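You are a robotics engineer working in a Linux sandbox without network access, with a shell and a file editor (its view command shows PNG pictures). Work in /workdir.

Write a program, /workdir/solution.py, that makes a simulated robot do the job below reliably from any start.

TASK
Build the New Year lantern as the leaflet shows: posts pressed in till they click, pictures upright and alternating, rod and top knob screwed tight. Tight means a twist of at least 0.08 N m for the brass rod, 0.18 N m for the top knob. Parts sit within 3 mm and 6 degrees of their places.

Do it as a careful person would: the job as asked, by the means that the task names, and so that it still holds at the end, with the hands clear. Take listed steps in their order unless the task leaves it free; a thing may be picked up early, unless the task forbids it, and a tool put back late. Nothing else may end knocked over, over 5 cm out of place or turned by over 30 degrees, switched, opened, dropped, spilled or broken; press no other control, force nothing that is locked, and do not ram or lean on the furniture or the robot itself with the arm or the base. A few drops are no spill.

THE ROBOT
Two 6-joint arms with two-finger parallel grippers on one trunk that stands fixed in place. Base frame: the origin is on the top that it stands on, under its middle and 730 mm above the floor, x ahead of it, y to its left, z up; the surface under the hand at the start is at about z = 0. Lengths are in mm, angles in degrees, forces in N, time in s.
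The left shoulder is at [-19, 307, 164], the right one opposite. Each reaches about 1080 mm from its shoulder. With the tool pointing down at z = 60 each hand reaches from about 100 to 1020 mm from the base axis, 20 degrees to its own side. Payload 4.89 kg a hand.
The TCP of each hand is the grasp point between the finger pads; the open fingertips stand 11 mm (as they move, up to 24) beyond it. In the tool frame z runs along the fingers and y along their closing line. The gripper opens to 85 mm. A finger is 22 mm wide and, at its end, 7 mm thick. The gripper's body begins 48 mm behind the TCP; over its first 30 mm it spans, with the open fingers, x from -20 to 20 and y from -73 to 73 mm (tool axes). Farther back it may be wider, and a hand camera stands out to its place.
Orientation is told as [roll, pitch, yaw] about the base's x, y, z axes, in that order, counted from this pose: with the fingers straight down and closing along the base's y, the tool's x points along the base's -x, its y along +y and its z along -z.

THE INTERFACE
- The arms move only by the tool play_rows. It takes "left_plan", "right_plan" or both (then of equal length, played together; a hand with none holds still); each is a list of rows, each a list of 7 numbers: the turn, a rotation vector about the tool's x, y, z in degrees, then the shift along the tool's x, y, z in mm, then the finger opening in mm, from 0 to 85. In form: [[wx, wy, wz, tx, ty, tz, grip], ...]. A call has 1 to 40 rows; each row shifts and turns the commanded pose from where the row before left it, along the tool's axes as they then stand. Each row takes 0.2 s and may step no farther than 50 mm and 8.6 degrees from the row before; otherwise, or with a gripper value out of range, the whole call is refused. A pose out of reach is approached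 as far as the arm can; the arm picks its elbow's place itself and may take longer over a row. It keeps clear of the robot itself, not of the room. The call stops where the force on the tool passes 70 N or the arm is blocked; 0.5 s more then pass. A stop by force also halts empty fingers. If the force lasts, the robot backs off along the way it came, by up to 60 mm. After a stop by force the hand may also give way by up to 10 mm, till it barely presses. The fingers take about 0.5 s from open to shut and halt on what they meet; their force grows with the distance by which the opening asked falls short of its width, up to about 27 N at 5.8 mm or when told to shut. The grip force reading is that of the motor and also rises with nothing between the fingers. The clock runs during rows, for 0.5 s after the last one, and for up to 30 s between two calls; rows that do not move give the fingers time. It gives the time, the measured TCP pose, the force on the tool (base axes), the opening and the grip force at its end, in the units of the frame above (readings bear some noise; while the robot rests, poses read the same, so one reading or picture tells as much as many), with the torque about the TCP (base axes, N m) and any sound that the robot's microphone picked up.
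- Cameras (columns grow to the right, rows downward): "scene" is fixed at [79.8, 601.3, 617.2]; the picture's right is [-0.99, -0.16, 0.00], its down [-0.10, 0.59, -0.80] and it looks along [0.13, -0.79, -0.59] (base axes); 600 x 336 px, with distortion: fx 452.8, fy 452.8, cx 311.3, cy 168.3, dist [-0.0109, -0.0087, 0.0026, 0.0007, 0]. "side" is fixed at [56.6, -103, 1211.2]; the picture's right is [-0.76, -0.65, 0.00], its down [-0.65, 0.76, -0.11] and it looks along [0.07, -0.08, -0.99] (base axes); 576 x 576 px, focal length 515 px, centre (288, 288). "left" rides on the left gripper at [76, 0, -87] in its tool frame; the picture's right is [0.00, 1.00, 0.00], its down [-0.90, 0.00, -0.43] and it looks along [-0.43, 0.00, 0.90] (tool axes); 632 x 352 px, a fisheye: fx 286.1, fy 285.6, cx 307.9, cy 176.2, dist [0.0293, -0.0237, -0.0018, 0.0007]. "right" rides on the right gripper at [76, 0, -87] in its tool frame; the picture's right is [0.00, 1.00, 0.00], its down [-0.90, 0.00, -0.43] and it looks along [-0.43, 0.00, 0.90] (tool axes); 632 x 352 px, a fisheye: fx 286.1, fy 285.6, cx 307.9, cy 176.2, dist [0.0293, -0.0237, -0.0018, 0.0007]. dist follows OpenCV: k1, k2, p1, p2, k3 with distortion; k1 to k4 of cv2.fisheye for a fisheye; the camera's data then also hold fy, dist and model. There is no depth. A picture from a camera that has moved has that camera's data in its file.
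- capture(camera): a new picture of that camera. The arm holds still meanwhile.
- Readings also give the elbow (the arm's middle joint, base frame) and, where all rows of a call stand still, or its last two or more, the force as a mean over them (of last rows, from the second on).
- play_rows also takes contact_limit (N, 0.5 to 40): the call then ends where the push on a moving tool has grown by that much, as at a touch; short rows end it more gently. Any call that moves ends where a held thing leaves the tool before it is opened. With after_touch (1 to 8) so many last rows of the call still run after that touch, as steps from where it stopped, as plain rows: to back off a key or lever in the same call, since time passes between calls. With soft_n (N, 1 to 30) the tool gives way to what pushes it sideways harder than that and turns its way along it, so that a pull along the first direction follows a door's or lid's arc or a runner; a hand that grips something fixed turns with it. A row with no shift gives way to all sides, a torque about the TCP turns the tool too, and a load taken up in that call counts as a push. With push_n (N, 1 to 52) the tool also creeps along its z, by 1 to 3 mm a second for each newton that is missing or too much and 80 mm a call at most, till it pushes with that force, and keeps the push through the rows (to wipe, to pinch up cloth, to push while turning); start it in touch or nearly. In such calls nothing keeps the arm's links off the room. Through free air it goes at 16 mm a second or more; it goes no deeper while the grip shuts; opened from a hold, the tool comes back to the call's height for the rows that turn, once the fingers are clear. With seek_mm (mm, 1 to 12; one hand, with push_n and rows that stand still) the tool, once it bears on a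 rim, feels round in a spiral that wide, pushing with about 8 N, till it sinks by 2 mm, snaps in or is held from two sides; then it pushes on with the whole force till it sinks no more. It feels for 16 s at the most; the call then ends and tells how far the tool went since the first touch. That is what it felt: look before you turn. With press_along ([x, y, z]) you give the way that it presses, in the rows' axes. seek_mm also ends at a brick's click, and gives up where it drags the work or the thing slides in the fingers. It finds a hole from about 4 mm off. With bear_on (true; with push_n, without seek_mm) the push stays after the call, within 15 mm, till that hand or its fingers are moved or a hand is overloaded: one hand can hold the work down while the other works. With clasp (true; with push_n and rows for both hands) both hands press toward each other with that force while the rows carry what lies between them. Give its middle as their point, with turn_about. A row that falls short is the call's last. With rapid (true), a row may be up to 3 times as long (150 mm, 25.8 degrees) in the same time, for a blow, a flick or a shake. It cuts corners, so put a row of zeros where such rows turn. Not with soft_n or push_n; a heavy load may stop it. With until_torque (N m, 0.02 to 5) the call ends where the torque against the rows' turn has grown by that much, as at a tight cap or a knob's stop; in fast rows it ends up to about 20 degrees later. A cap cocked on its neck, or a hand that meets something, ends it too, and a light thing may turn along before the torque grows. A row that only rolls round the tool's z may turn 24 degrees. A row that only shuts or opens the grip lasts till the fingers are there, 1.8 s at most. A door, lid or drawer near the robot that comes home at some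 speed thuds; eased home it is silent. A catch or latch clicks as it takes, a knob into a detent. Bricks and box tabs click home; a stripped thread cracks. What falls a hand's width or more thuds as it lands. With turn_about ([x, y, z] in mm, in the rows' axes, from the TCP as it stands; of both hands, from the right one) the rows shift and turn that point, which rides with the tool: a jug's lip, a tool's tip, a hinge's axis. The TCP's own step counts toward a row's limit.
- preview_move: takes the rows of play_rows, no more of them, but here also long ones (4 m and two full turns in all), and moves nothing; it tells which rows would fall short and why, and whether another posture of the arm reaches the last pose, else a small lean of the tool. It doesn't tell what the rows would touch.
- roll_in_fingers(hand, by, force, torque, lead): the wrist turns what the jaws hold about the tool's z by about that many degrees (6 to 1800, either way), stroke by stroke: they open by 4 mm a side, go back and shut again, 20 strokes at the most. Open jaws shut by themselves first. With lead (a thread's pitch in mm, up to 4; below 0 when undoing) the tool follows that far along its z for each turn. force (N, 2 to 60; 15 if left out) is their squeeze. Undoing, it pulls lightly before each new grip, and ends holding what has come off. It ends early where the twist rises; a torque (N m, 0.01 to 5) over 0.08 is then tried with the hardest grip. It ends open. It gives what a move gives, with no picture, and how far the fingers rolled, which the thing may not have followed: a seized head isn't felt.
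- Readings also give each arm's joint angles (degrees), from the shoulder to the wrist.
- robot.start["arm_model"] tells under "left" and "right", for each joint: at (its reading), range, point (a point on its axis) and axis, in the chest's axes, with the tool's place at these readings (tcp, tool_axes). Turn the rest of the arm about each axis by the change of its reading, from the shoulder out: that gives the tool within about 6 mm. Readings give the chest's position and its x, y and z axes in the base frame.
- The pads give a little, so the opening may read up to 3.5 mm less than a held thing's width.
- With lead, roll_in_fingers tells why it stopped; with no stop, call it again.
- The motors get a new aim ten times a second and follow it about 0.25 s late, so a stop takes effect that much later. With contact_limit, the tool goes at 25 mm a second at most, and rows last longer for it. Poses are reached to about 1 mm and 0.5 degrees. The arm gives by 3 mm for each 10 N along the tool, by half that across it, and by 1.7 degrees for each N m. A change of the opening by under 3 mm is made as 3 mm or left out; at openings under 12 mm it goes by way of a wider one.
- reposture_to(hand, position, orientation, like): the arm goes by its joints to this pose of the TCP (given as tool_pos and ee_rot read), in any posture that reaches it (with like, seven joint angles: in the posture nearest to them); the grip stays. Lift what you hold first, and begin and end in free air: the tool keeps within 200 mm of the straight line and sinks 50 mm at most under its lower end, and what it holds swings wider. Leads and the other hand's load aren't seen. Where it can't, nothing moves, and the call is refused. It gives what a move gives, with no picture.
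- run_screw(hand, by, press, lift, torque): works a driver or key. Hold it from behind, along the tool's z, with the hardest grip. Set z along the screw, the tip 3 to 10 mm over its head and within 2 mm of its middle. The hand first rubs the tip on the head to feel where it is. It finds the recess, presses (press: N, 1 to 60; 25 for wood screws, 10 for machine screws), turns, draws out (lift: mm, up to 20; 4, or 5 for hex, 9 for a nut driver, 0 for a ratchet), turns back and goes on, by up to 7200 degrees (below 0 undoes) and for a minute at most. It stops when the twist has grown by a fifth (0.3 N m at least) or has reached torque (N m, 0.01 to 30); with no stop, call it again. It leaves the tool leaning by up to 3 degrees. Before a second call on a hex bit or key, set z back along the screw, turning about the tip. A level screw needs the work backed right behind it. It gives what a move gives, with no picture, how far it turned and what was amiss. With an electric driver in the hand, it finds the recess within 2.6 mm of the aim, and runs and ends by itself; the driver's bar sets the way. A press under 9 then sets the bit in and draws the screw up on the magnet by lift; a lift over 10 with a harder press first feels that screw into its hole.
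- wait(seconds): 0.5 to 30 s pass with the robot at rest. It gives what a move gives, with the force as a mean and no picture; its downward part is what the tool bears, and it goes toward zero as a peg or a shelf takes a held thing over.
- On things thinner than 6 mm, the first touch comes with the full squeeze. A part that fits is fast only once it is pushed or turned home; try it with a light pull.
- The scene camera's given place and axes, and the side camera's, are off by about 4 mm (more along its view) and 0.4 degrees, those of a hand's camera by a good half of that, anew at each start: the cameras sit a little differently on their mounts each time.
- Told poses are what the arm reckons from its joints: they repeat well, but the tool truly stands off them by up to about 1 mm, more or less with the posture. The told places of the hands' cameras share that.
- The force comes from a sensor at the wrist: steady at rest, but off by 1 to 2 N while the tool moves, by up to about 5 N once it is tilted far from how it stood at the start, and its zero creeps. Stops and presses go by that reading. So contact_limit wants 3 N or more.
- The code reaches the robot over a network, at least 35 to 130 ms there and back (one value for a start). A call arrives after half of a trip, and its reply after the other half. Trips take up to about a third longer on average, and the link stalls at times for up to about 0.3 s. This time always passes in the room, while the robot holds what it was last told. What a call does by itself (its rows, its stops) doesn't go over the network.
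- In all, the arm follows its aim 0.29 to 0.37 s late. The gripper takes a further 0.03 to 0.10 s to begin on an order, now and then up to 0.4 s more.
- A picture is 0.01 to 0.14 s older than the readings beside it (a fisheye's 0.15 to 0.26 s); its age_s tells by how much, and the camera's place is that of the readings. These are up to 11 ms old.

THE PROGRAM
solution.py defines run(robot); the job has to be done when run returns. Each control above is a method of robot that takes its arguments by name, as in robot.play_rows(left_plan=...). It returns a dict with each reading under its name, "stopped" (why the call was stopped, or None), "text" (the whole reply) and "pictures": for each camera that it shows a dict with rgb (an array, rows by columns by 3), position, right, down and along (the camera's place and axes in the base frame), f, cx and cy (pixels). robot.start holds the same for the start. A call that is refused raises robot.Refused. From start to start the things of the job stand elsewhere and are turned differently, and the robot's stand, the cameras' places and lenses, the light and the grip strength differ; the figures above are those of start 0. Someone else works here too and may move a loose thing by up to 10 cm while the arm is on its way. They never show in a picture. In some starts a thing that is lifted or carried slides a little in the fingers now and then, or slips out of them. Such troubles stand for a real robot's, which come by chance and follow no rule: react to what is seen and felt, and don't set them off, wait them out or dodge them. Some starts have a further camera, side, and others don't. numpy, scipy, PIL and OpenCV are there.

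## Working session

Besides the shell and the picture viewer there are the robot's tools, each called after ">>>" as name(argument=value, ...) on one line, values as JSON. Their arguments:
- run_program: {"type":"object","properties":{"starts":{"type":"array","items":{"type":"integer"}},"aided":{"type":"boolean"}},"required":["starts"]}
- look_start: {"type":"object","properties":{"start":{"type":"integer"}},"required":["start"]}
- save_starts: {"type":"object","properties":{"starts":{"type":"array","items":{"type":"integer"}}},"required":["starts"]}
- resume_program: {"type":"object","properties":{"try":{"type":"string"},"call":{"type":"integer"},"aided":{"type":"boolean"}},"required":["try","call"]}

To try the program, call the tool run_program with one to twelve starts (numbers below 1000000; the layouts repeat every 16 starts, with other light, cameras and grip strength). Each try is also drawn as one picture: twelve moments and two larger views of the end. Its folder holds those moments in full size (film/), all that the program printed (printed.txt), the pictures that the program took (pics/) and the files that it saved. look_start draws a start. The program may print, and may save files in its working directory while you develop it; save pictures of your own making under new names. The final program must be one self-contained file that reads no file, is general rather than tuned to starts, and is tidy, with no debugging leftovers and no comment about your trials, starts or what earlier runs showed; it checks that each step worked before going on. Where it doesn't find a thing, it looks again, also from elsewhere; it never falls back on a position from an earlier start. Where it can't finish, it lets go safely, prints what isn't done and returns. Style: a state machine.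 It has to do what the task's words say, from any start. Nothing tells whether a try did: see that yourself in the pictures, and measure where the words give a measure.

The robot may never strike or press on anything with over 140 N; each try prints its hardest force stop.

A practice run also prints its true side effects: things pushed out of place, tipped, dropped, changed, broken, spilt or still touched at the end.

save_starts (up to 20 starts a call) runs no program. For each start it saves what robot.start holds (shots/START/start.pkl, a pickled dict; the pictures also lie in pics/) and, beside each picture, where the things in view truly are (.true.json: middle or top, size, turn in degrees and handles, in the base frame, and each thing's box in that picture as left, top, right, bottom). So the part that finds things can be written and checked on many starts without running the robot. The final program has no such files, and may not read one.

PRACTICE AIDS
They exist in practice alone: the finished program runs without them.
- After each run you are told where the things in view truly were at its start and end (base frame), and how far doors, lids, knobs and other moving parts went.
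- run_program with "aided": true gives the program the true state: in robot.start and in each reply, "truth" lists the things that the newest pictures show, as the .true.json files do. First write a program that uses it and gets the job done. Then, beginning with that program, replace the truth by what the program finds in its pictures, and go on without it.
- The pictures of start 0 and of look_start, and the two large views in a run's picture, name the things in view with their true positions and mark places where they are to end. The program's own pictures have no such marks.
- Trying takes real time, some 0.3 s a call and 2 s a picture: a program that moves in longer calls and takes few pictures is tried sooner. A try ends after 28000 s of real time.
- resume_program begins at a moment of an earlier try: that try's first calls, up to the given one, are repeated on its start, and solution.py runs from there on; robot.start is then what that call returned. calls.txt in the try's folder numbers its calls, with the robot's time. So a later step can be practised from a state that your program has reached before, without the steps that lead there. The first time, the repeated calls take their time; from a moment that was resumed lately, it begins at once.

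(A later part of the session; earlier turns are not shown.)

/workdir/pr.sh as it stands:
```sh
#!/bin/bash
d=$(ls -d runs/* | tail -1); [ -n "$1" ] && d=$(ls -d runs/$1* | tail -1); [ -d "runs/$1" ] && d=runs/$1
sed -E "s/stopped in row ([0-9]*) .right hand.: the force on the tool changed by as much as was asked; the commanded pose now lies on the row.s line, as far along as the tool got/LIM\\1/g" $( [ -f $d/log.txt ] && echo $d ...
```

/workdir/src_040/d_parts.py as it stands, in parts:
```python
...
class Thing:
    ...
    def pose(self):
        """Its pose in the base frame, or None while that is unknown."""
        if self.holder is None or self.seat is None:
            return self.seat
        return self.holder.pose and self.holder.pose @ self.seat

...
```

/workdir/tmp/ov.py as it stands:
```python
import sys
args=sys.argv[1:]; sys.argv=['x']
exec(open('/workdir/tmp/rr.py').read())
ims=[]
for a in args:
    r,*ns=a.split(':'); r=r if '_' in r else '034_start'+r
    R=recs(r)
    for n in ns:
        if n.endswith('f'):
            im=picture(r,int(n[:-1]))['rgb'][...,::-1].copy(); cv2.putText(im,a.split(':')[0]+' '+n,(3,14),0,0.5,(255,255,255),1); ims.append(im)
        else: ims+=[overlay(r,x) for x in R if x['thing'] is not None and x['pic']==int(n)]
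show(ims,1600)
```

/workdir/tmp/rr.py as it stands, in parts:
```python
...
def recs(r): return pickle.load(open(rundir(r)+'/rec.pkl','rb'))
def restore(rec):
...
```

View /workdir/tmp/a.png

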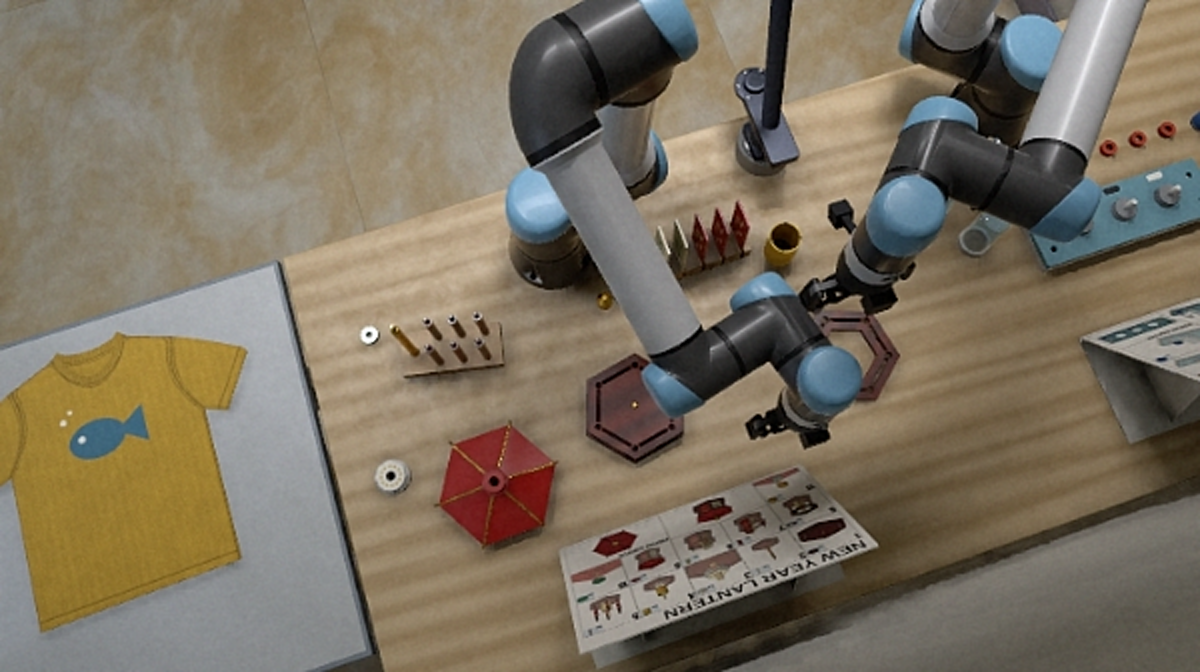

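```bash
cd /workdir; ./pr.sh 040_start109 200 | grep -n -B8 -A16 "Trouble" | cut -c1-190 | head -130; grep -n -i "70 N\|force" runs/040_start109/calls.txt | head
```

```text
49-[96 414s]   check rod True -2.2
50-[96 414s] next_step cpu 76
51-[96 414s] fetch cpu 77
52-[96 414s]   move light ring [  94. -826.    0.] z [ 2.  8. -5.] to [ 431.6 -468.1   25.7] z [ 0.  9. -5.] merit 1.28 w 58
53-[98 422s]   see light ring ok q 0.83 tone 0.91 moved [ 6.3 11.1  0. ] 0.0 err [0.3 0.1 0. ] yaw 0 tilt 0.0/0
54-[101 430s]   grasp light ring gap 56.1 F [1.9 1.  1.7] off [ 0.4 -0.4 -0.1]
55-[102 431s] bring cpu 77
56-[103 433s]   stop: stopped in row 5 (right hand): the held thing left the tool F [2.1 1.  0.7] p [  99.4 -823.6   95.3]
57:[104 435s] Trouble: the light ring slipped out of the fingers
58-[104 435s] recover cpu 77
59-[104 435s] search cpu 77
60-[110 450s]   cand light ring 1.58 q 0.92 tone 0.92 at [ 101.6 -818.3   10. ] z [0. 0. 1.] err [-0.4 -0.3  0. ] yaw 0 tilt 0.0/0
61-[110 450s]   cand light ring 1.56 q 0.92 tone 0.92 at [ 101.6 -818.3   10. ] z [0. 0. 1.] err [-0.4 -0.3  0. ] yaw 0 tilt 0.0/0
62-[110 450s]   cand light ring 1.56 q 0.92 tone 0.92 at [ 101.6 -818.3   10. ] z [0. 0. 1.] err [-0.4 -0.3  0. ] yaw 0 tilt 0.0/0
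63-[116 463s]   cand light ring 1.53 q 0.91 tone 0.9 at [ 101.6 -818.    10. ] z [0. 0. 1.] err [-0.4  0.   0. ] yaw 0 tilt 0.0/0
64-[116 463s]   cand light ring 1.52 q 0.92 tone 0.89 at [ 101.7 -818.    10. ] z [0. 0. 1.] err [-0.3 -0.   0. ] yaw 0 tilt 0.0/0
65-[116 463s]   cand light ring 1.52 q 0.92 tone 0.89 at [ 101.7 -818.    10. ] z [0. 0. 1.] err [-0.3 -0.   0. ] yaw 0 tilt 0.0/0
66-[116 463s] resume cpu 80
67-[116 463s] next_step cpu 80
68-[116 463s] fetch cpu 81
69-[116 463s]   move light ring [ 101.6 -818.     0. ] z [ 7. -5. -5.] to [ 431.6 -468.1   25.7] z [ 0.  9. -5.] merit 1.28 w 58
70-[118 472s]   see light ring NO q 0.11 tone 0.03 moved [ 0.6 -0.2  0. ] 0.0 err [ 47.2 -24.2   0. ] yaw 0 tilt 0.0/0
71-[121 479s]   grasp light ring gap 0.0 F [2.8 2.4 4. ] off [-0.3 -0.1  0.8]
72:[123 484s] Trouble: the light ring is not between the fingers
73-[123 484s] recover cpu 81
74-[123 484s] search cpu 82
75-[129 496s]   cand light ring 1.53 q 0.86 tone 0.94 at [  55.4 -787.5   10. ] z [0. 0. 1.] err [-0.6 -0.5  0. ] yaw 0 tilt 0.0/0
76-[129 496s]   cand light ring 0.70 q 0.14 tone 0.85 at [   53.2 -1005.8    10. ] z [0. 0. 1.] err [  -2.8 -218.8    0. ] yaw 0 tilt 0.0/0
77-[129 496s]   cand light ring 0.62 q 0.12 tone 0.8 at [  117.3 -1004.1    10. ] z [0. 0. 1.] err [  61.3 -217.1    0. ] yaw 0 tilt 0.0/0
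78-[135 509s]   cand light ring 1.59 q 0.92 tone 0.95 at [  55.7 -787.3   10. ] z [0. 0. 1.] err [-0.3 -0.3  0. ] yaw 0 tilt 0.0/0
79-[135 509s]   cand light ring 1.59 q 0.92 tone 0.95 at [  55.7 -787.3   10. ] z [0. 0. 1.] err [-0.3 -0.3  0. ] yaw 0 tilt 0.0/0
80-[135 509s]   cand light ring -0.18 q 0.06 tone 0.11 at [  93.6 -815.2   10. ] z [0. 0. 1.] err [ 37.6 -28.2  -0. ] yaw 0 tilt 0.0/0
81-[135 509s] resume cpu 84
82-[135 509s] next_step cpu 84
83-[135 509s] fetch cpu 85
84-[135 509s]   move light ring [  55.7 -787.3    0. ] z [ 4.  8. -5.] to [ 431.6 -468.1   25.7] z [ 0.  9. -5.] merit 1.28 w 58
85-[137 516s]   see light ring ok q 0.88 tone 0.82 moved [ 0.2 -0.1  0. ] 0.0 err [-0.2 -0.4  0. ] yaw 0 tilt 0.0/0
86-[140 523s]   grasp light ring gap 57.6 F [2.6 1.  2. ] off [-0.1 -0.2 -0. ]
87-[141 524s] bring cpu 86
88-[143 531s]   see base ok q 0.90 tone None moved [0.7 1.3 0. ] 0.0 err [ 0.3  1.3 -0.5] yaw 0 tilt 0.0/0
--
342-[408 1244s]   check jade ring True 1.0
343-[408 1244s] next_step cpu 128
344-[408 1244s] fetch cpu 130
345-[408 1244s]   move top knob [ 130. -534.    0.] z [-2.  4. -9.] to [ 120. -768.    0.] z [-4. -4. -9.] merit 1.12 w 28
346-[411 1258s]   see top knob ok q 0.93 tone 1.0 moved [-1.8 -0.2  0. ] 0.0 
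347-[414 1265s]   grasp top knob gap 27.5 F [-0.7  0.   0.5] off [-0.1 -0.2 -0. ]
348-[415 1266s] bring cpu 130
349-[416 1269s]   stop: stopped in row 8 (right hand): the force on the tool passed its limit at 70 N (the readings are from after the F [-1.4  0.5  0. ] p [ 127.2 -630.3   42.3]
350:[417 1270s] Trouble: the top knob slipped out of the fingers
351-[417 1270s] recover cpu 131
352-[418 1273s] search cpu 131
353-[424 1285s]   cand top knob 0.93 q 0.48 tone 0.76 at [ 104.2 -614.5   13.7] z [0.6 0.8 0. ] 
354-[424 1285s]   cand top knob 0.84 q 0.43 tone 0.72 at [ 103.8 -615.3   13.7] z [-0.6 -0.8  0. ] 
355-[424 1285s]   cand top knob 0.77 q 0.47 tone 0.79 at [ 106.8 -612.9    4.2] z [0.8 0.6 0.2] 
356-[430 1297s]   cand top knob 0.93 q 0.38 tone 0.82 at [ 104.1 -614.1   13.7] z [0.6 0.8 0. ] 
357-[430 1297s]   cand top knob 0.87 q 0.38 tone 0.78 at [ 102.6 -613.6   13.7] z [-1.   0.1  0. ] 
358-[430 1297s]   cand top knob 0.87 q 0.37 tone 0.78 at [ 104.  -614.7   13.7] z [-0.7 -0.7  0. ] 
359-[440 1322s]   cand top knob 1.25 q 0.88 tone 0.66 at [ 104.3 -614.6   14. ] z [0. 0. 1.] 
360-[440 1322s]   cand top knob 0.66 q 0.69 tone 0.9 at [ 102.6 -615.2    2.2] z [-0.2 -0.1 -1. ] 
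361-[440 1322s]   cand top knob 0.33 q 0.32 tone 0.51 at [ 118.  -619.8   20.6] z [-0.4 -0.   0.9] 
362-[446 1337s]   cand top knob 1.59 q 0.87 tone 0.99 at [ 104.5 -613.9   14. ] z [0. 0. 1.] 
363-[446 1337s]   cand top knob 0.94 q 0.39 tone 0.85 at [ 104.  -614.3   13.7] z [0.6 0.8 0. ] 
364-[446 1337s]   cand top knob 0.84 q 0.33 tone 0.8 at [ 103.9 -614.9   13.7] z [-0.6 -0.8  0. ] 
365-[446 1337s] resume cpu 138
366-[446 1337s] next_step cpu 138
```

```bash
cd /workdir; ./pr.sh 040_start116 200 | grep -n -B8 -A24 "Trouble" | cut -c1-190 | tail -75; ./pr.sh 040_start119 200 | grep -n -B6 -A6 "in the way" | cut -c1-190
```

```text
240-[300 940s]   see base ok q 0.70 tone None moved [0.9 0.8 0. ] -0.3 err [-0.2  0.3 -0.5] yaw 0 tilt 0.0/0
241-[300 940s] fit cpu 126
242-[302 946s]   stop: stopped in row 21 (right hand): LIM F [ 0.1 -1.2  2.3] p [ 365.1 -357.2  142.5]
243-[302 946s]   lower [-0.  -0.4  0.3] F [ 0.1 -1.2  2.3]
244-[304 950s] check cpu 126
245-[305 950s]   see base ok q 0.78 tone None moved [ 0.  -0.3  0. ] 0.2 err [-0.2 -0.  -0.5] yaw 0 tilt 0.0/0
246-[305 950s]   see crown ok q 0.92 tone 0.89 moved [-0.2 -0.1  0.2] 0.0 err [-0.3 -0.1  0.2] yaw 0 tilt 0.2/0
--
336-[393 1167s]   see bamboo pane ok q 1.00 tone 0.88 moved [-0.  -0.   3.2] 0.0 err [ 0.4 -0.7  2.9] yaw 0 tilt 0.1/0
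337-[393 1167s]   check bamboo pane True 3.2
338-[393 1167s] next_step cpu 133
339-[393 1167s] fetch cpu 135
340-[393 1167s]   move roof [ 419.5 -604.     0. ] z [  0.   0. -10.] to [ 404.9 -310.   126. ] z [  0.   0. -10.] merit 1.30 w 33
341-[395 1175s]   see roof ok q 0.94 tone 0.87 moved [ 0.7 -0.9  0. ] 0.5 err [ 0.2  0.1 -0. ] yaw 0 tilt 0.0/0
342-[398 1181s]   grasp roof gap 32.8 F [-0.8 -0.1  1.4] off [-0.1  0.   0.4]
343-[399 1183s]   stop: stopped in row 4 (right hand): the held thing left the tool F [-0.9  0.   0.7] p [ 420.1 -604.9   88.5]
344:[400 1184s] Trouble: the roof slipped out of the fingers
345-[400 1184s] recover cpu 136
346-[400 1184s] search cpu 136
347-[406 1195s]   cand roof 1.49 q 0.92 tone 0.86 at [ 423.  -604.2   28. ] z [0. 0. 1.] err [ 0.  -0.2  0. ] yaw 0 tilt 0.0/0
348-[406 1195s]   cand roof 1.49 q 0.92 tone 0.86 at [ 423.  -604.2   28. ] z [0. 0. 1.] err [ 0.  -0.2  0. ] yaw 0 tilt 0.0/0
349-[406 1195s]   cand roof 1.48 q 0.92 tone 0.85 at [ 423.  -604.2   28. ] z [0. 0. 1.] err [ 0.  -0.2  0. ] yaw 0 tilt 0.0/0
350-[412 1214s]   cand roof 1.55 q 0.96 tone 0.87 at [ 423.2 -604.3   28. ] z [0. 0. 1.] err [ 0.2 -0.3  0. ] yaw 1 tilt 0.0/0
351-[412 1214s]   cand roof 1.55 q 0.96 tone 0.87 at [ 423.2 -604.3   28. ] z [0. 0. 1.] err [ 0.2 -0.3  0. ] yaw 1 tilt 0.0/0
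352-[412 1214s]   cand roof 1.55 q 0.96 tone 0.87 at [ 423.2 -604.3   28. ] z [0. 0. 1.] err [ 0.2 -0.3 -0. ] yaw 1 tilt 0.0/0
353-[412 1214s] resume cpu 152
354-[412 1214s] next_step cpu 152
355-[412 1214s] fetch cpu 155
356-[412 1214s]   move roof [ 423.2 -604.3    0. ] z [  0.   0. -10.] to [ 404.9 -310.   126. ] z [  0.   0. -10.] merit 1.30 w 33
357-[415 1235s]   see roof ok q 0.96 tone 0.72 moved [-0.1  0.1  0. ] 0.1 err [ 0.1 -0.2  0. ] yaw 1 tilt 0.0/0
358-[418 1241s]   grasp roof gap 34.1 F [-0.6 -0.3  1.3] off [-0.1 -0.   0.3]
359-[419 1242s] bring cpu 155
360-[421 1244s]   see base ok q 0.80 tone None moved [-1.5 -0.4  0. ] -0.0 err [-1.5 -0.4 -0.5] yaw 0 tilt 0.0/0
361-[423 1252s]   see roof ok q 0.94 tone 0.71 moved [ 0.1 -0.2 -0.2] 0.1 err [-0.3 -0.1 -0.7] yaw 0 tilt 0.4/0
362-[423 1252s] fit cpu 156
363-[427 1264s]   stop: stopped in row 36 (right hand): LIM F [ 0.1 -0.9 -1.3] p [ 403.7 -310.3  203.9]
364-[427 1264s]   lower [0.  0.1 8.7] F [ 0.1 -0.9 -1.3]
365-[429 1267s] check cpu 156
366-[430 1267s]   see base ok q 0.87 tone None moved [ 1.9 -0.1  0. ] -0.5 err [ 0.4 -0.5 -0.5] yaw -0 tilt 0.0/0
367-[430 1267s]   see roof ok q 0.94 tone 0.82 moved [ 0.  -0.  -0.6] -0.0 err [ 0.3  0.5 -0.6] yaw 1 tilt 0.1/0
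368-[430 1267s]   check roof True -0.6
--
404-[466 1356s] gauge cpu 163
405-[468 1360s]   stop: stopped in row 6 (right hand): LIM F [-0.6 -0.2  1.2] p [ 405.5 -318.5  237.7]
406-[468 1360s]   lower [ 0.4  0.3 10.4] F [-0.6 -0.2  1.2]
407-[470 1362s]   see top knob ok q 0.60 tone 0.93 moved [1.9 0.8 0.1] 0.0 
408-[473 1366s]   stop: stopped in row 7 (right hand): LIM F [-0.7 -0.4  0.9] p [ 403.2 -311.3  236.7]
409-[473 1366s]   lower [-0.5 -0.1  0.4] F [-0.7 -0.4  0.9]
410-[473 1366s] tighten cpu 163
411-[474 1386s]   screw the grip shut on nothing [ 403.1 -311.6  233.6] {'right_torque': [0.1, -0.09, -0.02], 'right_finger_gap': 0.0, 'fingers rolled': 150.0}
412:[476 1390s] Trouble: the top knob does not come tight
413-[476 1390s] recover cpu 163
414-[476 1390s] search cpu 163
415-[482 1404s]   cand top knob 0.33 q 0.70 tone 0.11 at [ 247.5 -165.3   13.7] z [0.9 0.3 0. ] 
416-[482 1404s]   cand top knob 0.32 q 0.69 tone 0.0 at [ 243.3 -215.    13.7] z [0.1 1.  0. ] 
417-[482 1404s]   cand top knob 0.20 q 0.63 tone 0.05 at [ 250.4 -215.9   13.7] z [ 0.1 -1.   0. ] 
418-[488 1419s]   cand top knob -0.05 q 0.79 tone None at [ 204.5 -209.2   13.7] z [1.  0.2 0. ] 
419-[488 1419s]   cand top knob -0.11 q 0.44 tone 0.0 at [ 239.5 -214.3   21.5] z [-0.2  1.   0.1] 
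420-[488 1419s]   cand top knob -0.59 q 0.50 tone None at [ 219.3 -214.7   17.9] z [0.6 0.1 0.8] 
421-[498 1440s]   cand top knob 1.00 q 0.47 tone 0.8 at [ 196.2 -458.7   13.7] z [-0.3  1.   0. ] 
422-[498 1440s]   cand top knob 0.91 q 0.49 tone 0.7 at [ 196.6 -461.2   13.7] z [ 0.1 -1.   0. ] 
423-[498 1440s]   cand top knob 0.85 q 0.47 tone 0.67 at [ 197.6 -461.5   13.7] z [ 0.2 -1.   0. ] 
424-[506 1469s]   cand top knob 1.04 q 0.41 tone 0.92 at [ 195.2 -458.7   13.7] z [-0.4  0.9  0. ] 
425-[506 1469s]   cand top knob 1.04 q 0.40 tone 0.92 at [ 195.1 -458.6   13.7] z [-0.6  0.8  0. ] 
426-[506 1469s]   cand top knob 0.93 q 0.34 tone 0.87 at [ 199.7 -456.7   13.7] z [ 0.7 -0.7  0. ] 
427-[506 1469s] resume cpu 172
428-[506 1469s] next_step cpu 172
429-[506 1469s] fetch cpu 184
430-[506 1469s]   move top knob [ 200.9 -471.4   13.7] z [-4.  8. -5.] to [ 371.9 -559.    13.7] z [ 8.  4. -5.] merit 0.39 w 28
431-[508 1485s]   see top knob ok q 0.39 tone 0.97 moved [2.4 0.8 0. ] 0.0 
432-[510 1490s]   stop: stopped in row 12 (right hand): LIM F [ 0.2 -1.8  3.2] p [ 204.  -471.7   24.7]
433-[511 1491s]   grasp top knob gap 27.3 F [ 0.4 -0.9  3. ] off [0.1 0.  0.1]
434-[512 1493s] bring cpu 184
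435-[514 1498s]   see top knob ok q 0.40 tone 0.99 moved [ 2.3 -3.8  0.6] -105.1 
436-[514 1498s] fit cpu 184
61-[113 469s]   grasp stand gap 75.8 F [0.5 1.7 4.6] off [-0.1  0.3  0.3]
62-[118 483s]   see stand ok q 0.47 tone None moved [1.2 1.  0. ] 1.8 
63-[118 483s] next_step cpu 71
64-[118 483s] fetch cpu 72
65-[118 483s]   move light ring [ 110. -550.    0.] z [ 2.  8. -5.] to [ 550.3 -528.5   25.7] z [-3.  8. -5.] merit 1.28 w 58
66-[121 502s]   see light ring ok q 0.78 tone 0.86 moved [1.1 0.8 0. ] 0.0 err [-0.9 -1.2  0. ] yaw 0 tilt 0.0/0
67:[122 504s] Trouble: something is in the way
68-[122 504s] recover cpu 73
69-[122 504s] resume cpu 73
70-[122 504s] next_step cpu 73
71-[122 504s] fetch cpu 74
72-[122 504s]   move light ring [ 111.1 -549.2    0. ] z [ 2.  8. -5.] to [ 550.3 -528.5   25.7] z [-3.  8. -5.] merit 1.28 w 58
73-[124 505s]   see light ring ok q 0.77 tone 0.78 moved [-0.3  0.2  0. ] 0.0 err [-1.2 -1.   0. ] yaw 0 tilt 0.0/0
```

```bash
cd /workdir; cat src/b_world.py
```

```text
# ---------------------------------------------------------------- what is in the way

def solid(xy, top, radius=0.0, half=(0.0, 0.0), yaw=0.0, bottom=-50.0):
    """An upright solid whose footprint is a box with rounded corners."""
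    return np.array([[xy[0], xy[1], *heading(yaw)[:2], half[0], half[1], radius, bottom, top]], float)


def solid_gaps(balls, solids):
    """Distance from each ball to each solid."""
    dx, dy = balls[:, :1] - solids[:, 0], balls[:, 1:2] - solids[:, 1]
    u = np.abs(dx * solids[:, 2] + dy * solids[:, 3]) - solids[:, 4]
    v = np.abs(dy * solids[:, 2] - dx * solids[:, 3]) - solids[:, 5]
    side = np.hypot(np.maximum(u, 0), np.maximum(v, 0)) + np.minimum(np.maximum(u, v), 0) - solids[:, 6]
    height = np.maximum(solids[:, 7] - balls[:, 2:3], balls[:, 2:3] - solids[:, 8])
    outside = np.hypot(np.maximum(side, 0), np.maximum(height, 0))
    return outside + np.minimum(np.maximum(side, height), 0) - balls[:, 3:]


def cover(points, eye, solids, grown):
    """For each point, the share of its way to the eye that lies behind solids."""
    cos, sin, radius = solids[:, 2], solids[:, 3], solids[:, 6] + grown
    x, y, way = points[:, :1] - solids[:, 0], points[:, 1:2] - solids[:, 1], (eye - points + 1e-7).T[:, :, None]
    square, lead = way[0] ** 2 + way[1] ** 2, x * way[0] + y * way[1]
    root = lead ** 2 - square * (x ** 2 + y ** 2 - (np.hypot(solids[:, 4], solids[:, 5]) + radius) ** 2)
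    enter, leave = ((-lead + sign * np.sqrt(np.maximum(root, 0))) / square for sign in (-1, 1))
    for at, by, half in ((x * cos + y * sin, way[0] * cos + way[1] * sin, solids[:, 4] + radius),
                         (y * cos - x * sin, way[1] * cos - way[0] * sin, solids[:, 5] + radius),
                         (points[:, 2:] - solids[:, 7:].mean(1), way[2], np.ptp(solids[:, 7:], axis=1) / 2 + grown)):
        enter = np.maximum(enter, -at / by - half / np.abs(by))
        leave = np.minimum(leave, -at / by + half / np.abs(by))
    return np.where((leave > np.maximum(enter, 0)) & (enter < 1), leave, 0).max(1, initial=0)


def hidden(points, eye, solids, grown=-0.15):
    return cover(points, eye, solids, grown) > 0


MAST = np.vstack([beads((0, 0, 30), (0, 0, 60), 62, 2), beads((-80, 0, 90), (50, 0, 90), 45, 4),
                  beads((0, 0, 100), (-190, 0, 1100), 45, 22)])
PEDESTAL = beads(ARM_BASE - 150 * UP, ARM_BASE, SHOULDER_RADIUS, 4)
WRIST_GUARD = np.array([[0, 0, -242, 77], [0, 0, -190, 75], [0, 0, -140, 57], [82, 0, -101, 28]], float)
NO_BALLS, NO_SOLIDS = np.zeros((0, 4)), np.zeros((0, 9))
WALL = solid((1260, 0), 2000, half=(500, 3000))
SHOULDER_SPARE = 10.0  # the shoulder keeps to its circle, so it needs this much less room than the links
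UNSEEN_TABLE = solid((400, -400), 280, half=(600, 1200))


class World:
    """The job's things, whatever else stands on the table, and the robot's parts that keep still."""

    def __init__(self):
        self.things = []
        self.haunts = []  # solids for the places where a thing that is being searched for may be
        self.clutter = UNSEEN_TABLE
        self.fixed = MAST

    def group(self, thing):
        """A thing and all that it holds."""
        return [thing] + [rider for other in self.things if other.holder is thing for rider in self.group(other)]

    def known(self, ignore=()):
        return np.vstack([NO_SOLIDS] + [thing.solids() for thing in self.things if thing.pose and thing not in ignore])

    def haunt(self, thing, poses):
        for pose in poses:
            thing.put(pose)
            self.haunts += [member.solids() for member in self.group(thing)]

    def solids(self, ignore=()):
        return np.vstack([WALL, self.clutter, self.known(ignore), *self.haunts])

    def swing_range(self, swing, ignore=()):
        """How far the shoulder can swing to either side of this angle before it comes near a thing."""
        angles = np.arange(JOINT_LOW[0], JOINT_HIGH[0] + 1)
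        balls = np.array([vec(ARM_BASE + SHOULDER_OUT * heading(angle + 90), SHOULDER_RADIUS) for angle in angles])
        gaps = solid_gaps(balls, self.known(ignore)).min(1, initial=100) + SHOULDER_SPARE
        barred = angles[gaps < min(TRAVEL_ROOM[1], np.interp(swing, angles, gaps) - 1.5)]
        return barred[barred < swing].max(initial=-180), barred[barred > swing].min(initial=180)

    def room(self, opening, load=NO_BALLS, ignore=()):
        """A function of the joint angles that gives three gaps: the hand's, the arm's, and the robot's to itself."""
        hand, solids = hand_balls(opening), self.solids(ignore)
        body = hand[:len(HAND_BODY)]
        guard = np.vstack([WRIST_GUARD, body[:-2], hand[len(HAND_BODY)::3], load])
        carried = np.vstack([hand, load])

        def gaps(q):
            if q is None:
                return np.full(3, -math.inf)
            points, tool = chain(q)
            arm, front, low = arm_balls(points), placed(tool, guard), placed(tool, body)
            near = solids[solid_gaps(vec(tool((0, 0, -60)), 290)[None], solids)[0] < 0]
            ahead = placed(tool, carried)
            links = solid_gaps(arm, solids).min(1) + SHOULDER_SPARE * (np.arange(len(arm)) < 6)
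            return vec(solid_gaps(ahead, near).min(initial=60), links.min(),
                       min(ball_gap(np.vstack([arm, front]), self.fixed) + 5,
                           ball_gap(front, np.vstack([PEDESTAL, arm[:13]])) + 2,
                           (arm[:, 2] - arm[:, 3]).min(), (low[:, 2] - low[:, 3]).min(),
                           8 * (ahead[:, 2] - ahead[:, 3]).min() + 20))

        return gaps

    def room_holding(self, thing, seat, opening):
        """The same while the hand holds a thing at this seat in the tool frame."""
        group, into_hand = self.group(thing), seat @ thing.pose.inverse()
        load = np.vstack([(into_hand @ member.pose)(member.kind.skin) for member in group])
        return self.room(opening, np.c_[load, np.ones(len(load))], group)


# ---------------------------------------------------------------- moving the arms

ROW_MM, ROW_DEG = 45.0, 8.0
TRAVEL_ROOM = vec(22, 11, 4)


def eased(count):
    """Shares from 0 to 1 whose first and last steps are shorter than those in between."""
    steps = np.minimum(1.0, np.minimum(np.arange(count) + 1, count - np.arange(count)) / 3)
    return np.cumsum(steps) / steps.sum()


def joint_steps(a, b, mm, degrees):
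    """How many even steps keep the tool's steps from joints a to b within these sizes."""
    poses = [tool_at(a + (b - a) * s) for s in np.linspace(0, 1, 9)]
    gaps = np.array([p.gap_to(n) for p, n in zip(poses, poses[1:])]).max(0) * 8
    return max(1, math.ceil(max(gaps[0] / mm, gaps[1] / degrees)))


def rising(q, by, along=UP):
    """Joint waypoints that take the tool straight on by so much."""
    return [joints_for(tool_at(q) + step * along) for step in np.linspace(0, by, math.ceil(by / 70) + 1)[1:]]


def find_route(start, goal, room, tries=400):
    """Joint waypoints from start to goal that leave room, or None. Less room will do near the two ends."""
    ends = [(tool_at(q).p, room(q) - 1) for q in (start, goal)]
    draw = np.random.default_rng(1)

    def free(q, growth):
        place = tool_at(q).p
        need = np.min([TRAVEL_ROOM] + [gaps + growth * max(0, norm(place - p) - 25) for p, gaps in ends], 0)
        return np.all(room(q) >= need)

    def clear(a, b, growth):
        shares = np.linspace(0, 1, joint_steps(a, b, 16, 4) + 1)[1:]
        return all(free(a + (b - a) * s, growth) for s in draw.permutation(shares))

    tall = lambda q: vec(q[0], -5, 0, 80, 75, 90, q[6])
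    level = ends[1][0][2] - ends[0][0][2]
    options = [[]] + [rising(start, by + max(level, 0)) + rising(goal, by + max(-level, 0))[::-1]
                      for by in (0, 40, 90, 150, 220, 300)]
    options += [rising(start, out) + [tall(start), tall(goal)] + rising(goal, back)[::-1]
                for out, back in itertools.product((150, 60, 0), repeat=2)]
    for growth in (vec(0.4, 0, 0), vec(0.12, 0, 0), 0.0):
        for via in options:
            if all(q is not None for q in via):
                legs = [(a, b) for a, b in zip([start] + via, via + [goal]) if np.abs(a - b).max() > 0.02]
                if all(clear(a, b, growth) for a, b in legs):
                    return [b for _, b in legs]
    return explore(start, goal, functools.partial(clear, growth=0.0), draw, tries)


def explore(start, goal, clear, draw, tries):
    """Grows a tree of short clear legs from both ends till they meet, then cuts the corners."""
    trees = [[[start]], [[goal]]]
    nearest = lambda tree, q: min(tree, key=lambda path: norm(path[-1] - q))
    for attempt in range(tries):
        mine, other = trees[attempt % 2], trees[1 - attempt % 2]
        aim = draw.uniform(JOINT_LOW, JOINT_HIGH) * 0.6 + 0.4 * (start + goal) / 2
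        path = nearest(mine, aim)
        q = path[-1] + unit(aim - path[-1]) * draw.uniform(8, 40)
        if joints_for(tool_at(q)) is None or norm(joints_for(tool_at(q)) - q) > 1 or not clear(path[-1], q):
            continue
        mine.append(path + [q])
        if clear(q, nearest(other, q)[-1]):
            whole = (mine[-1] + nearest(other, q)[::-1])[::1 - 2 * (attempt % 2)]
            kept = [0]
            while kept[-1] < len(whole) - 1:
                kept.append(next(k for k in range(len(whole) - 1, kept[-1], -1)
                                 if k == kept[-1] + 1 or clear(whole[kept[-1]], whole[k])))
            return [whole[k] for k in kept[1:]]
    return None


def read_tool(reply, hand):
    axes = Rotation.from_euler("xyz", reply[hand + "_ee_rot"], degrees=True).as_matrix()
    return Pose(reply[hand + "_tool_pos"], axes @ TOOL_DOWN)


def mirrored(pose):
    return Pose(MIRROR @ pose.p, MIRROR @ pose.R @ MIRROR)


def left_arm_balls(q):
    points, tool = chain(q)
    return np.vstack([PEDESTAL, arm_balls(points), placed(tool, hand_balls(85)[::2])]) * (1, -1, 1, 1)


class Arm:
    """Drives the right arm along paths that are checked against the world."""

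    def __init__(self, robot, world):
        self.robot, self.world = robot, world
        self.reply = robot.start
        self.aim = self.tool
        self.opening = min(self.gap, 85.0)
        self.held, self.grip, self.least_gap = None, None, 0.0
        self.snapped = False

    @property
    def tool(self):
        return read_tool(self.reply, "right")

    pose = tool

    @property
    def joints(self):
        return vec(self.reply["right_joint angles"])

    @property
    def gap(self):
        return float(self.reply["right_finger_gap"])

    @property
    def force(self):
        return vec(self.reply["right_contact_force"])

    def room(self):
        if self.held:
            return self.world.room_holding(self.held, self.held.seat, self.gap)
        return self.world.room(self.gap, hand_balls(self.opening)[len(HAND_BODY):])

    def reposture(self, hand, q):
        """Moves either arm by its joints, through free air."""
        tool = mirrored(tool_at(q)) if hand == "left" else tool_at(q)
        angles = Rotation.from_matrix(tool.R @ TOOL_DOWN).as_euler("xyz", degrees=True)
        self.reply = self.robot.reposture_to(hand=hand, position=tool.p.tolist(), orientation=angles.tolist(),
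                                             like=q.tolist())
        self.aim = self.tool if hand == "right" else self.aim

    def rows_through(self, poses):
        rows, last = [], self.aim
        for pose in poses:
            step = last.inverse() @ pose
            rows.append([*map(float, rotvec_of(step.R)), *map(float, step.p), float(self.opening)])
            last = pose
        return rows

    def play(self, poses, **options):
        """Plays rows through these poses; tells whether the tool got to the last one."""
        for first in range(0, len(poses), 40):
            part = poses[first:first + 40]
            self.reply = self.robot.play_rows(right_plan=self.rows_through(part), **options)
            self.snapped |= "heard: snap" in self.reply["text"]
            note("play", self)
            if self.held and self.gap < self.least_gap:
                thing, self.held, self.aim = self.held, None, self.tool
                thing.put(thing.pose - thing.points[:, 2].min() * UP)
                self.set_fingers(self.grip.opening)
                raise Missing(thing, "slipped out of the fingers")
            off, twisted = self.tool.gap_to(part[-1])
            arrived = not self.reply["stopped"] and off < 2.5 + 0.02 * self.aim.gap_to(part[-1])[0] and twisted < 2
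            self.aim = part[-1].towards(self.tool, 0.3) if arrived and "push_n" not in options else self.tool
            if not arrived:
                return False
        return True

    def line(self, goal, mm=ROW_MM, degrees=ROW_DEG, **options):
        off, twisted = self.aim.gap_to(goal)
        count = max(1, math.ceil(max(off / mm, twisted / degrees)))
        return self.play([self.aim.towards(goal, s) for s in eased(count + 2 * (count > 1))], **options)

    def shift(self, by, mm=ROW_MM, **options):
        return self.line(self.aim + by, mm, **options)

    def ease(self, goal):
        """Goes to a near pose slowly, and no farther than to a touch."""
        if not self.line(goal, 5, 2, contact_limit=7):
            raise Trouble("something is in the way")

    def settle(self, goal, within=0.4):
        """Goes to a near pose, and again till the reading agrees with it sideways."""
        self.ease(goal)
        for attempt in range(3):
            if norm((self.tool.p - goal.p)[:2]) < within * (1 + attempt / 2):
                return
            self.play([goal + 1.5 * UP, goal])

    def set_fingers(self, opening):
        self.opening = float(np.clip(opening, 0, 85))
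        self.play([self.aim] * 2)

    def follow(self, waypoints):
        poses = []
        for a, b in zip([self.joints] + waypoints, waypoints):
            count = joint_steps(a, b, ROW_MM - 4, ROW_DEG - 0.6)
            poses += [tool_at(a + (b - a) * s) for s in eased(count + 2 * (count > 1))]
        return self.play(poses)

    def travel(self, goal):
        q = joints_for(goal)
        waypoints = None if q is None else find_route(self.joints, q, self.room())
        if waypoints is None:
            raise Trouble("no clear way for the arm")
        if not self.follow(waypoints):
            raise Trouble("the arm did not get through")
```

```bash
cd /workdir; python - <<'E'
import sys; sys.argv=['x']
exec(open('/workdir/tmp/rr.py').read())
R=recs('040_start109')
r=[x for x in R if x['pic']==411][0]
job=restore(r)
for t in job.world.things:
    if t.pose and not t.holder: print(t.kind.name, np.round(t.pose.p), round(t.pose.yaw))
print(np.round(job.world.clutter[:,[0,1,8]]).tolist())
E
grep -n "^41[4-8] " runs/040_start109/calls.txt | cut -c1-300; ./pr.sh 040_start109 200 | grep -n "stand\|rack" | tail -12;  ./pr.sh 040_start109 200 | sed -n 3p
```

```text
414:414 1264.8 s play_rows
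415:415 1266.4 s play_rows
416:416 1268.7 s play_rows
417:417 1270.1 s play_rows
418:418 1272.9 s play_rows
162:[220 758s]   see stand ok q 0.58 tone None moved [-1.9  0.4  0. ] -1.2 
178:[237 797s]   see stand ok q 0.57 tone None moved [ 0.1 -0.4  0. ] 0.3 
197:[257 839s]   see stand ok q 0.65 tone None moved [0.7 0.2 0. ] -0.1 
227:[289 926s]   see rack ok q 0.72 tone None moved [-0.4 -0.2  0. ] -0.0 
242:[304 964s]   see rack ok q 0.69 tone None moved [-0.5 -0.1  0. ] -0.0 
257:[318 1001s]   see rack ok q 0.72 tone None moved [ 0.2 -0.1  0. ] -0.0 
272:[333 1046s]   see rack ok q 0.65 tone None moved [-0.1 -0.1  0. ] 0.2 
287:[348 1082s]   see rack ok q 0.69 tone None moved [-0.7 -0.2  0. ] -0.0 
302:[364 1124s]   see rack ok q 0.67 tone None moved [-0.  -0.2  0. ] -0.1 
402:[483 1571s]   see rack ok q 0.55 tone 0.97 moved [1.6 0.5 0. ] -0.2 
403:[486 1578s]   grasp rack gap 64.0 F [-0.4  0.6 -0.5] off [ 0.1  0.1 -0.1]
404:[490 1586s]   see rack ok q 0.61 tone 0.94 moved [0.6 0.1 0. ] 0.0 
[26 60s]   stock roof 446,-694 0.67; crown 502,-242 0.87; base 322,-466 0.73; rack 222,-218 0.39; stand 242,-726 0.45; shade 66,-210 0.60; light 94,-826 0.76; jade  86,-690 0.75; top k 130,-534 0.61Traceback (most recent call last):
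  File "<stdin>", line 4, in <module>
KeyError: 'pic'
```

```bash
cd /workdir; python - <<'E'
import sys; sys.argv=['x']
exec(open('/workdir/tmp/rr.py').read())
R=recs('040_start109')
r=[x for x in R if x.get('pic')==411][0]
job=restore(r)
for t in job.world.things:
    if t.pose and not t.holder: print(t.kind.name, np.round(t.pose.p), round(t.pose.yaw))
print(np.round(job.world.clutter[:,[0,1,8]]).tolist())
print([ (k,type(v)) for k,v in R[5].items()])
E
./pr.sh 040_start109 200 | sed -n 366,410p; python tmp/ov.py 040_start109:411f:420f:422f:424f
```

```text
base [ 432. -468.    0.] -76
rack [ 223. -141.    0.] 1
stand [ 248. -717.    0.] -4
top knob [ 130. -534.    0.] 0
[[-60.0, 320.0, 305.0], [-60.0, 360.0, 305.0], [-60.0, 400.0, 305.0], [-60.0, 440.0, 305.0], [-60.0, 480.0, 305.0], [-60.0, 520.0, 305.0], [-60.0, 560.0, 27.0], [-20.0, 360.0, 305.0], [-20.0, 400.0, 305.0], [-20.0, 440.0, 305.0], [-20.0, 480.0, 200.0], [-20.0, 520.0, 155.0], [-20.0, 560.0, 80.0], [-20.0, 600.0, 27.0], [20.0, 320.0, 305.0], [20.0, 360.0, 305.0], [20.0, 400.0, 305.0], [20.0, 440.0, 305.0], [20.0, 480.0, 250.0], [20.0, 520.0, 200.0], [20.0, 560.0, 115.0], [20.0, 600.0, 50.0], [60.0, 320.0, 305.0], [60.0, 360.0, 305.0], [60.0, 400.0, 305.0], [60.0, 440.0, 305.0], [60.0, 480.0, 250.0], [60.0, 520.0, 200.0], [60.0, 560.0, 115.0], [100.0, 320.0, 305.0], [100.0, 360.0, 305.0], [100.0, 400.0, 305.0], [100.0, 440.0, 305.0], [100.0, 480.0, 200.0], [100.0, 520.0, 200.0], [140.0, 360.0, 305.0], [140.0, 400.0, 305.0], [140.0, 440.0, 250.0], [140.0, 480.0, 155.0], [180.0, 40.0, 155.0], [180.0, 80.0, 115.0], [180.0, 120.0, 155.0], [180.0, 160.0, 155.0], [180.0, 240.0, 80.0], [180.0, 280.0, 115.0], [180.0, 320.0, 115.0], [180.0, 360.0, 80.0], [180.0, 400.0, 80.0], [180.0, 440.0, 27.0], [180.0, 480.0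, 27.0], [180.0, 520.0, 27.0], [180.0, 560.0, 50.0], [180.0, 600.0, 50.0], [180.0, 640.0, 27.0], [180.0, 680.0, 200.0], [220.0, 40.0, 115.0], [220.0, 80.0, 115.0], [220.0, 120.0, 115.0], [220.0, 160.0, 155.0], [220.0, 200.0, 27.0], [220.0, 240.0, 50.0], [220.0, 280.0, 80.0], [220.0, 320.0, 80.0], [220.0, 360.0, 80.0], [220.0, 400.0, 80.0], [220.0, 440.0, 27.0], [220.0, 480.0, 27.0], [220.0, 520.0, 27.0], [220.0, 560.0, 27.0], [220.0, 600.0, 27.0], [220.0, 640.0, 27.0], [220.0, 680.0, 115.0], [260.0, 160.0, 27.0], [260.0, 200.0, 155.0], [260.0, 280.0, 115.0], [260.0, 320.0, 80.0], [260.0, 360.0, 80.0], [260.0, 400.0, 50.0], [260.0, 440.0, 80.0], [260.0, 480.0, 80.0], [260.0, 520.0, 80.0], [260.0, 560.0, 80.0], [260.0, 600.0, 50.0], [260.0, 640.0, 27.0], [300.0, 160.0, 115.0], [300.0, 200.0, 155.0], [300.0, 280.0, 115.0], [300.0, 320.0, 115.0], [300.0, 360.0, 115.0], [300.0, 400.0, 115.0], [300.0, 440.0, 115.0], [300.0, 480.0, 155.0], [300.0, 520.0, 115.0], [300.0, 560.0, 80.0], [300.0, 600.0, 50.0], [300.0, 640.0, 27.0], [340.0, 280.0, 115.0], [340.0, 320.0, 115.0], [340.0, 360.0, 115.0], [340.0, 400.0, 115.0], [340.0, 440.0, 115.0], [340.0, 480.0, 115.0], [340.0, 520.0, 115.0], [340.0, 560.0, 80.0], [340.0, 600.0, 50.0], [340.0, 640.0, 27.0], [380.0, 280.0, 50.0], [380.0, 320.0, 50.0], [380.0, 360.0, 50.0], [380.0, 400.0, 50.0], [380.0, 440.0, 50.0], [380.0, 480.0, 50.0], [380.0, 520.0, 50.0], [380.0, 560.0, 50.0], [380.0, 600.0, 50.0], [380.0, 640.0, 27.0], [500.0, 280.0, 50.0], [500.0, 320.0, 305.0], [500.0, 360.0, 305.0], [500.0, 400.0, 200.0], [500.0, 440.0, 200.0], [500.0, 480.0, 155.0], [500.0, 520.0, 155.0], [500.0, 560.0, 115.0], [500.0, 600.0, 115.0], [500.0, 640.0, 80.0], [500.0, 680.0, 50.0], [540.0, 280.0, 305.0], [540.0, 320.0, 305.0], [540.0, 360.0, 305.0],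 [540.0, 400.0, 305.0], [540.0, 440.0, 305.0], [540.0, 480.0, 305.0], [540.0, 520.0, 305.0], [540.0, 560.0, 305.0], [540.0, 600.0, 305.0], [540.0, 640.0, 305.0], [540.0, 680.0, 155.0], [580.0, -800.0, 50.0], [580.0, -760.0, 80.0], [580.0, -720.0, 115.0], [580.0, -680.0, 115.0], [580.0, -640.0, 155.0], [580.0, -600.0, 305.0], [580.0, -560.0, 200.0], [580.0, -520.0, 305.0], [580.0, -480.0, 250.0], [580.0, -440.0, 250.0], [580.0, -400.0, 200.0], [580.0, -360.0, 80.0], [580.0, 280.0, 305.0], [580.0, 320.0, 305.0], [580.0, 360.0, 305.0], [580.0, 400.0, 305.0], [580.0, 440.0, 305.0], [580.0, 480.0, 305.0], [580.0, 520.0, 305.0], [580.0, 560.0, 305.0], [580.0, 600.0, 305.0], [580.0, 640.0, 305.0], [580.0, 680.0, 305.0], [620.0, -840.0, 27.0], [620.0, -800.0, 115.0], [620.0, -760.0, 305.0], [620.0, -720.0, 305.0], [620.0, -680.0, 305.0], [620.0, -640.0, 305.0], [620.0, -600.0, 305.0], [620.0, -560.0, 305.0], [620.0, -520.0, 305.0], [620.0, -480.0, 305.0], [620.0, -440.0, 305.0], [620.0, -400.0, 250.0], [620.0, -360.0, 115.0], [620.0, 280.0, 115.0], [620.0, 320.0, 305.0], [620.0, 360.0, 305.0], [620.0, 400.0, 305.0], [620.0, 440.0, 305.0], [620.0, 480.0, 305.0], [620.0, 520.0, 305.0], [620.0, 560.0, 305.0], [620.0, 600.0, 305.0], [620.0, 640.0, 305.0], [620.0, 680.0, 305.0], [660.0, -840.0, 80.0], [660.0, -800.0, 305.0], [660.0, -760.0, 305.0], [660.0, -720.0, 305.0], [660.0, -680.0, 305.0], [660.0, -640.0, 305.0], [660.0, -600.0, 305.0], [660.0, -560.0, 305.0], [660.0, -520.0, 305.0], [660.0, -480.0, 305.0], [660.0, -440.0, 305.0], [660.0, -400.0, 305.0], [660.0, -360.0, 305.0], [660.0, 280.0, 80.0], [660.0, 320.0, 305.0], [660.0, 360.0, 305.0], [660.0, 400.0, 305.0], [660.0, 440.0, 305.0], [660.0, 480.0, 305.0], [660.0, 520.0, 305.0], [660.0, 560.0, 305.0], [660.0, 600.0, 305.0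], [660.0, 640.0, 305.0], [660.0, 680.0, 305.0], [700.0, -880.0, 50.0], [700.0, -840.0, 305.0], [700.0, -800.0, 305.0], [700.0, -760.0, 305.0], [700.0, -720.0, 305.0], [700.0, -680.0, 305.0], [700.0, -640.0, 305.0], [700.0, -600.0, 305.0], [700.0, -560.0, 305.0], [700.0, -520.0, 305.0], [700.0, -480.0, 305.0], [700.0, -440.0, 305.0], [700.0, -400.0, 305.0], [700.0, -360.0, 115.0], [700.0, 280.0, 27.0], [700.0, 320.0, 27.0], [700.0, 360.0, 305.0], [700.0, 400.0, 305.0], [700.0, 440.0, 305.0], [700.0, 480.0, 305.0], [700.0, 520.0, 305.0], [700.0, 560.0, 305.0], [700.0, 600.0, 305.0], [700.0, 640.0, 305.0], [700.0, 680.0, 305.0], [740.0, -880.0, 305.0], [740.0, -840.0, 305.0], [740.0, -800.0, 305.0], [740.0, -760.0, 305.0], [740.0, -720.0, 305.0], [740.0, -680.0, 305.0], [740.0, -640.0, 305.0], [740.0, -600.0, 305.0], [740.0, -560.0, 305.0], [740.0, -520.0, 305.0], [740.0, -480.0, 305.0], [740.0, -440.0, 305.0], [740.0, -400.0, 305.0], [740.0, -360.0, 305.0], [740.0, 360.0, 27.0], [740.0, 400.0, 305.0], [740.0, 440.0, 305.0], [740.0, 480.0, 305.0], [740.0, 520.0, 305.0], [740.0, 560.0, 305.0], [740.0, 600.0, 305.0], [740.0, 640.0, 305.0], [740.0, 680.0, 305.0], [300.0, -1490.0, 12.0]]
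[('things', <class 'list'>), ('tool', <class 'tuple'>), ('q', <class 'numpy.ndarray'>), ('mount', <class 'tuple'>), ('clutter', <class 'numpy.ndarray'>), ('fixed', <class 'numpy.ndarray'>), ('edge', <class 'numpy.float64'>), ('tracks', <class 'numpy.ndarray'>), ('home', <class 'dict'>), ('gap', <class 'float'>), ('opening', <class 'float'>), ('calls', <class 'int'>), ('truth', <class 'list'>), ('thing', <class 'int'>), ('pose', <class 'tuple'>), ('q_edges', <class 'float'>), ('tone', <class 'NoneType'>), ('pic', <class 'int'>), ('state', <class 'str'>)]
[446 1337s] next_step cpu 138
[446 1337s] fetch cpu 141
[446 1337s]   move top knob [ 104.5 -613.9    0. ] z [  1.   3. -10.] to [ 108. -768.    0.] z [ -1.  -3. -10.] merit 1.25 w 28
[448 1345s]   see top knob ok q 0.87 tone 1.0 moved [ 0.4 -0.4  0. ] 0.0 
[451 1351s]   grasp top knob gap 27.5 F [0.  0.1 1.3] off [-0.1 -0.3  0.2]
[452 1353s] bring cpu 141
[454 1359s]   see top knob ok q 0.50 tone 0.9 moved [-0.1 -0.7 -0.1] -0.0 
[454 1359s] fit cpu 141
[456 1365s]   stop: stopped in row 18 (right hand): LIM F [-1.2 -0.3 -0.8] p [ 108.4 -763.1   29. ]
[456 1365s]   lower [-0.6 -0.2  0. ] F [-1.2 -0.3 -0.8]
[458 1368s] check cpu 141
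[459 1368s]   see top knob ok q 0.74 tone 0.96 moved [-0.8 -0.3  0. ] 4.0 
[459 1368s] next_step cpu 141
[459 1368s] fetch cpu 143
[459 1368s]   move top knob [ 107.2 -768.3    0. ] z [  0.   0. -10.] to [ 431.6 -468.   199.4] z [  0.   0. -10.] merit 1.30 w 28
[461 1373s]   see top knob ok q 0.97 tone 1.0 moved [0.5 0.1 0. ] 0.0 
[464 1380s]   grasp top knob gap 27.5 F [0.  0.  0.2] off [ 0.1 -0.2  0.1]
[465 1381s] bring cpu 143
[467 1390s]   see top knob ok q 0.72 tone 0.87 moved [-0.3  0.2 -0.2] 0.0 
[467 1390s]   see base ok q 0.89 tone None moved [0.1 0.3 0. ] -0.1 err [ 0.7 -0.7 -0.5] yaw 0 tilt 0.0/0
[467 1390s] gauge cpu 143
[469 1395s]   stop: stopped in row 12 (right hand): LIM F [-0.1  0.4  0.6] p [ 436.7 -461.1  227.7]
[469 1395s]   lower [ 0.3 -0.4  0.2] F [-0.1  0.4  0.6]
[471 1396s]   see top knob ok q 0.68 tone 0.88 moved [ 0.4 -0.2 -0.1] 0.0 
[475 1404s]   stop: stopped in row 7 (right hand): LIM F [0.5 2.  0.2] p [ 431.6 -467.6  226.1]
[475 1404s]   lower [-0.1  0.3 -0.4] F [0.5 2.  0.2]
[475 1404s] tighten cpu 143
[476 1468s]   screw None [ 431.3 -467.4  222. ] {'right_torque': [-0.1, 0.04, 0.0], 'right_finger_gap': 42.5, 'fingers rolled': 1050.0}
[477 1529s]   screw None [ 431.5 -466.8  220. ] {'right_torque': [0.05, -0.08, 0.0], 'right_finger_gap': 41.1, 'fingers rolled': 900.0}
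[478 1563s]   screw the twist at the wrist rose to the torque asked for [ 431.2 -467.2  218.7] {'right_torque': [-0.05, -0.07, 0.0], 'right_finger_gap': 41.1, 'fingers rolled': 201.0}
[480 1566s] check cpu 143
[481 1566s]   see base ok q 0.75 tone None moved [-0.5 -0.1  0. ] -0.2 err [ 0.2 -0.8 -0.5] yaw -0 tilt 0.0/0
[481 1566s]   see top knob ok q 0.86 tone 0.99 moved [-0.2  0.8  1.3] 0.0 
[481 1566s]   check top knob True 1.3
[481 1566s] next_step cpu 144
[481 1566s] tidy cpu 144
[483 1571s]   see rack ok q 0.55 tone 0.97 moved [1.6 0.5 0. ] -0.2 
[486 1578s]   grasp rack gap 64.0 F [-0.4  0.6 -0.5] off [ 0.1  0.1 -0.1]
[490 1586s]   see rack ok q 0.61 tone 0.94 moved [0.6 0.1 0. ] 0.0 
[490 1586s] tidy cpu 144
[490 1586s] finish cpu 144
runs/040_start109
492 1589.3 s capture
```

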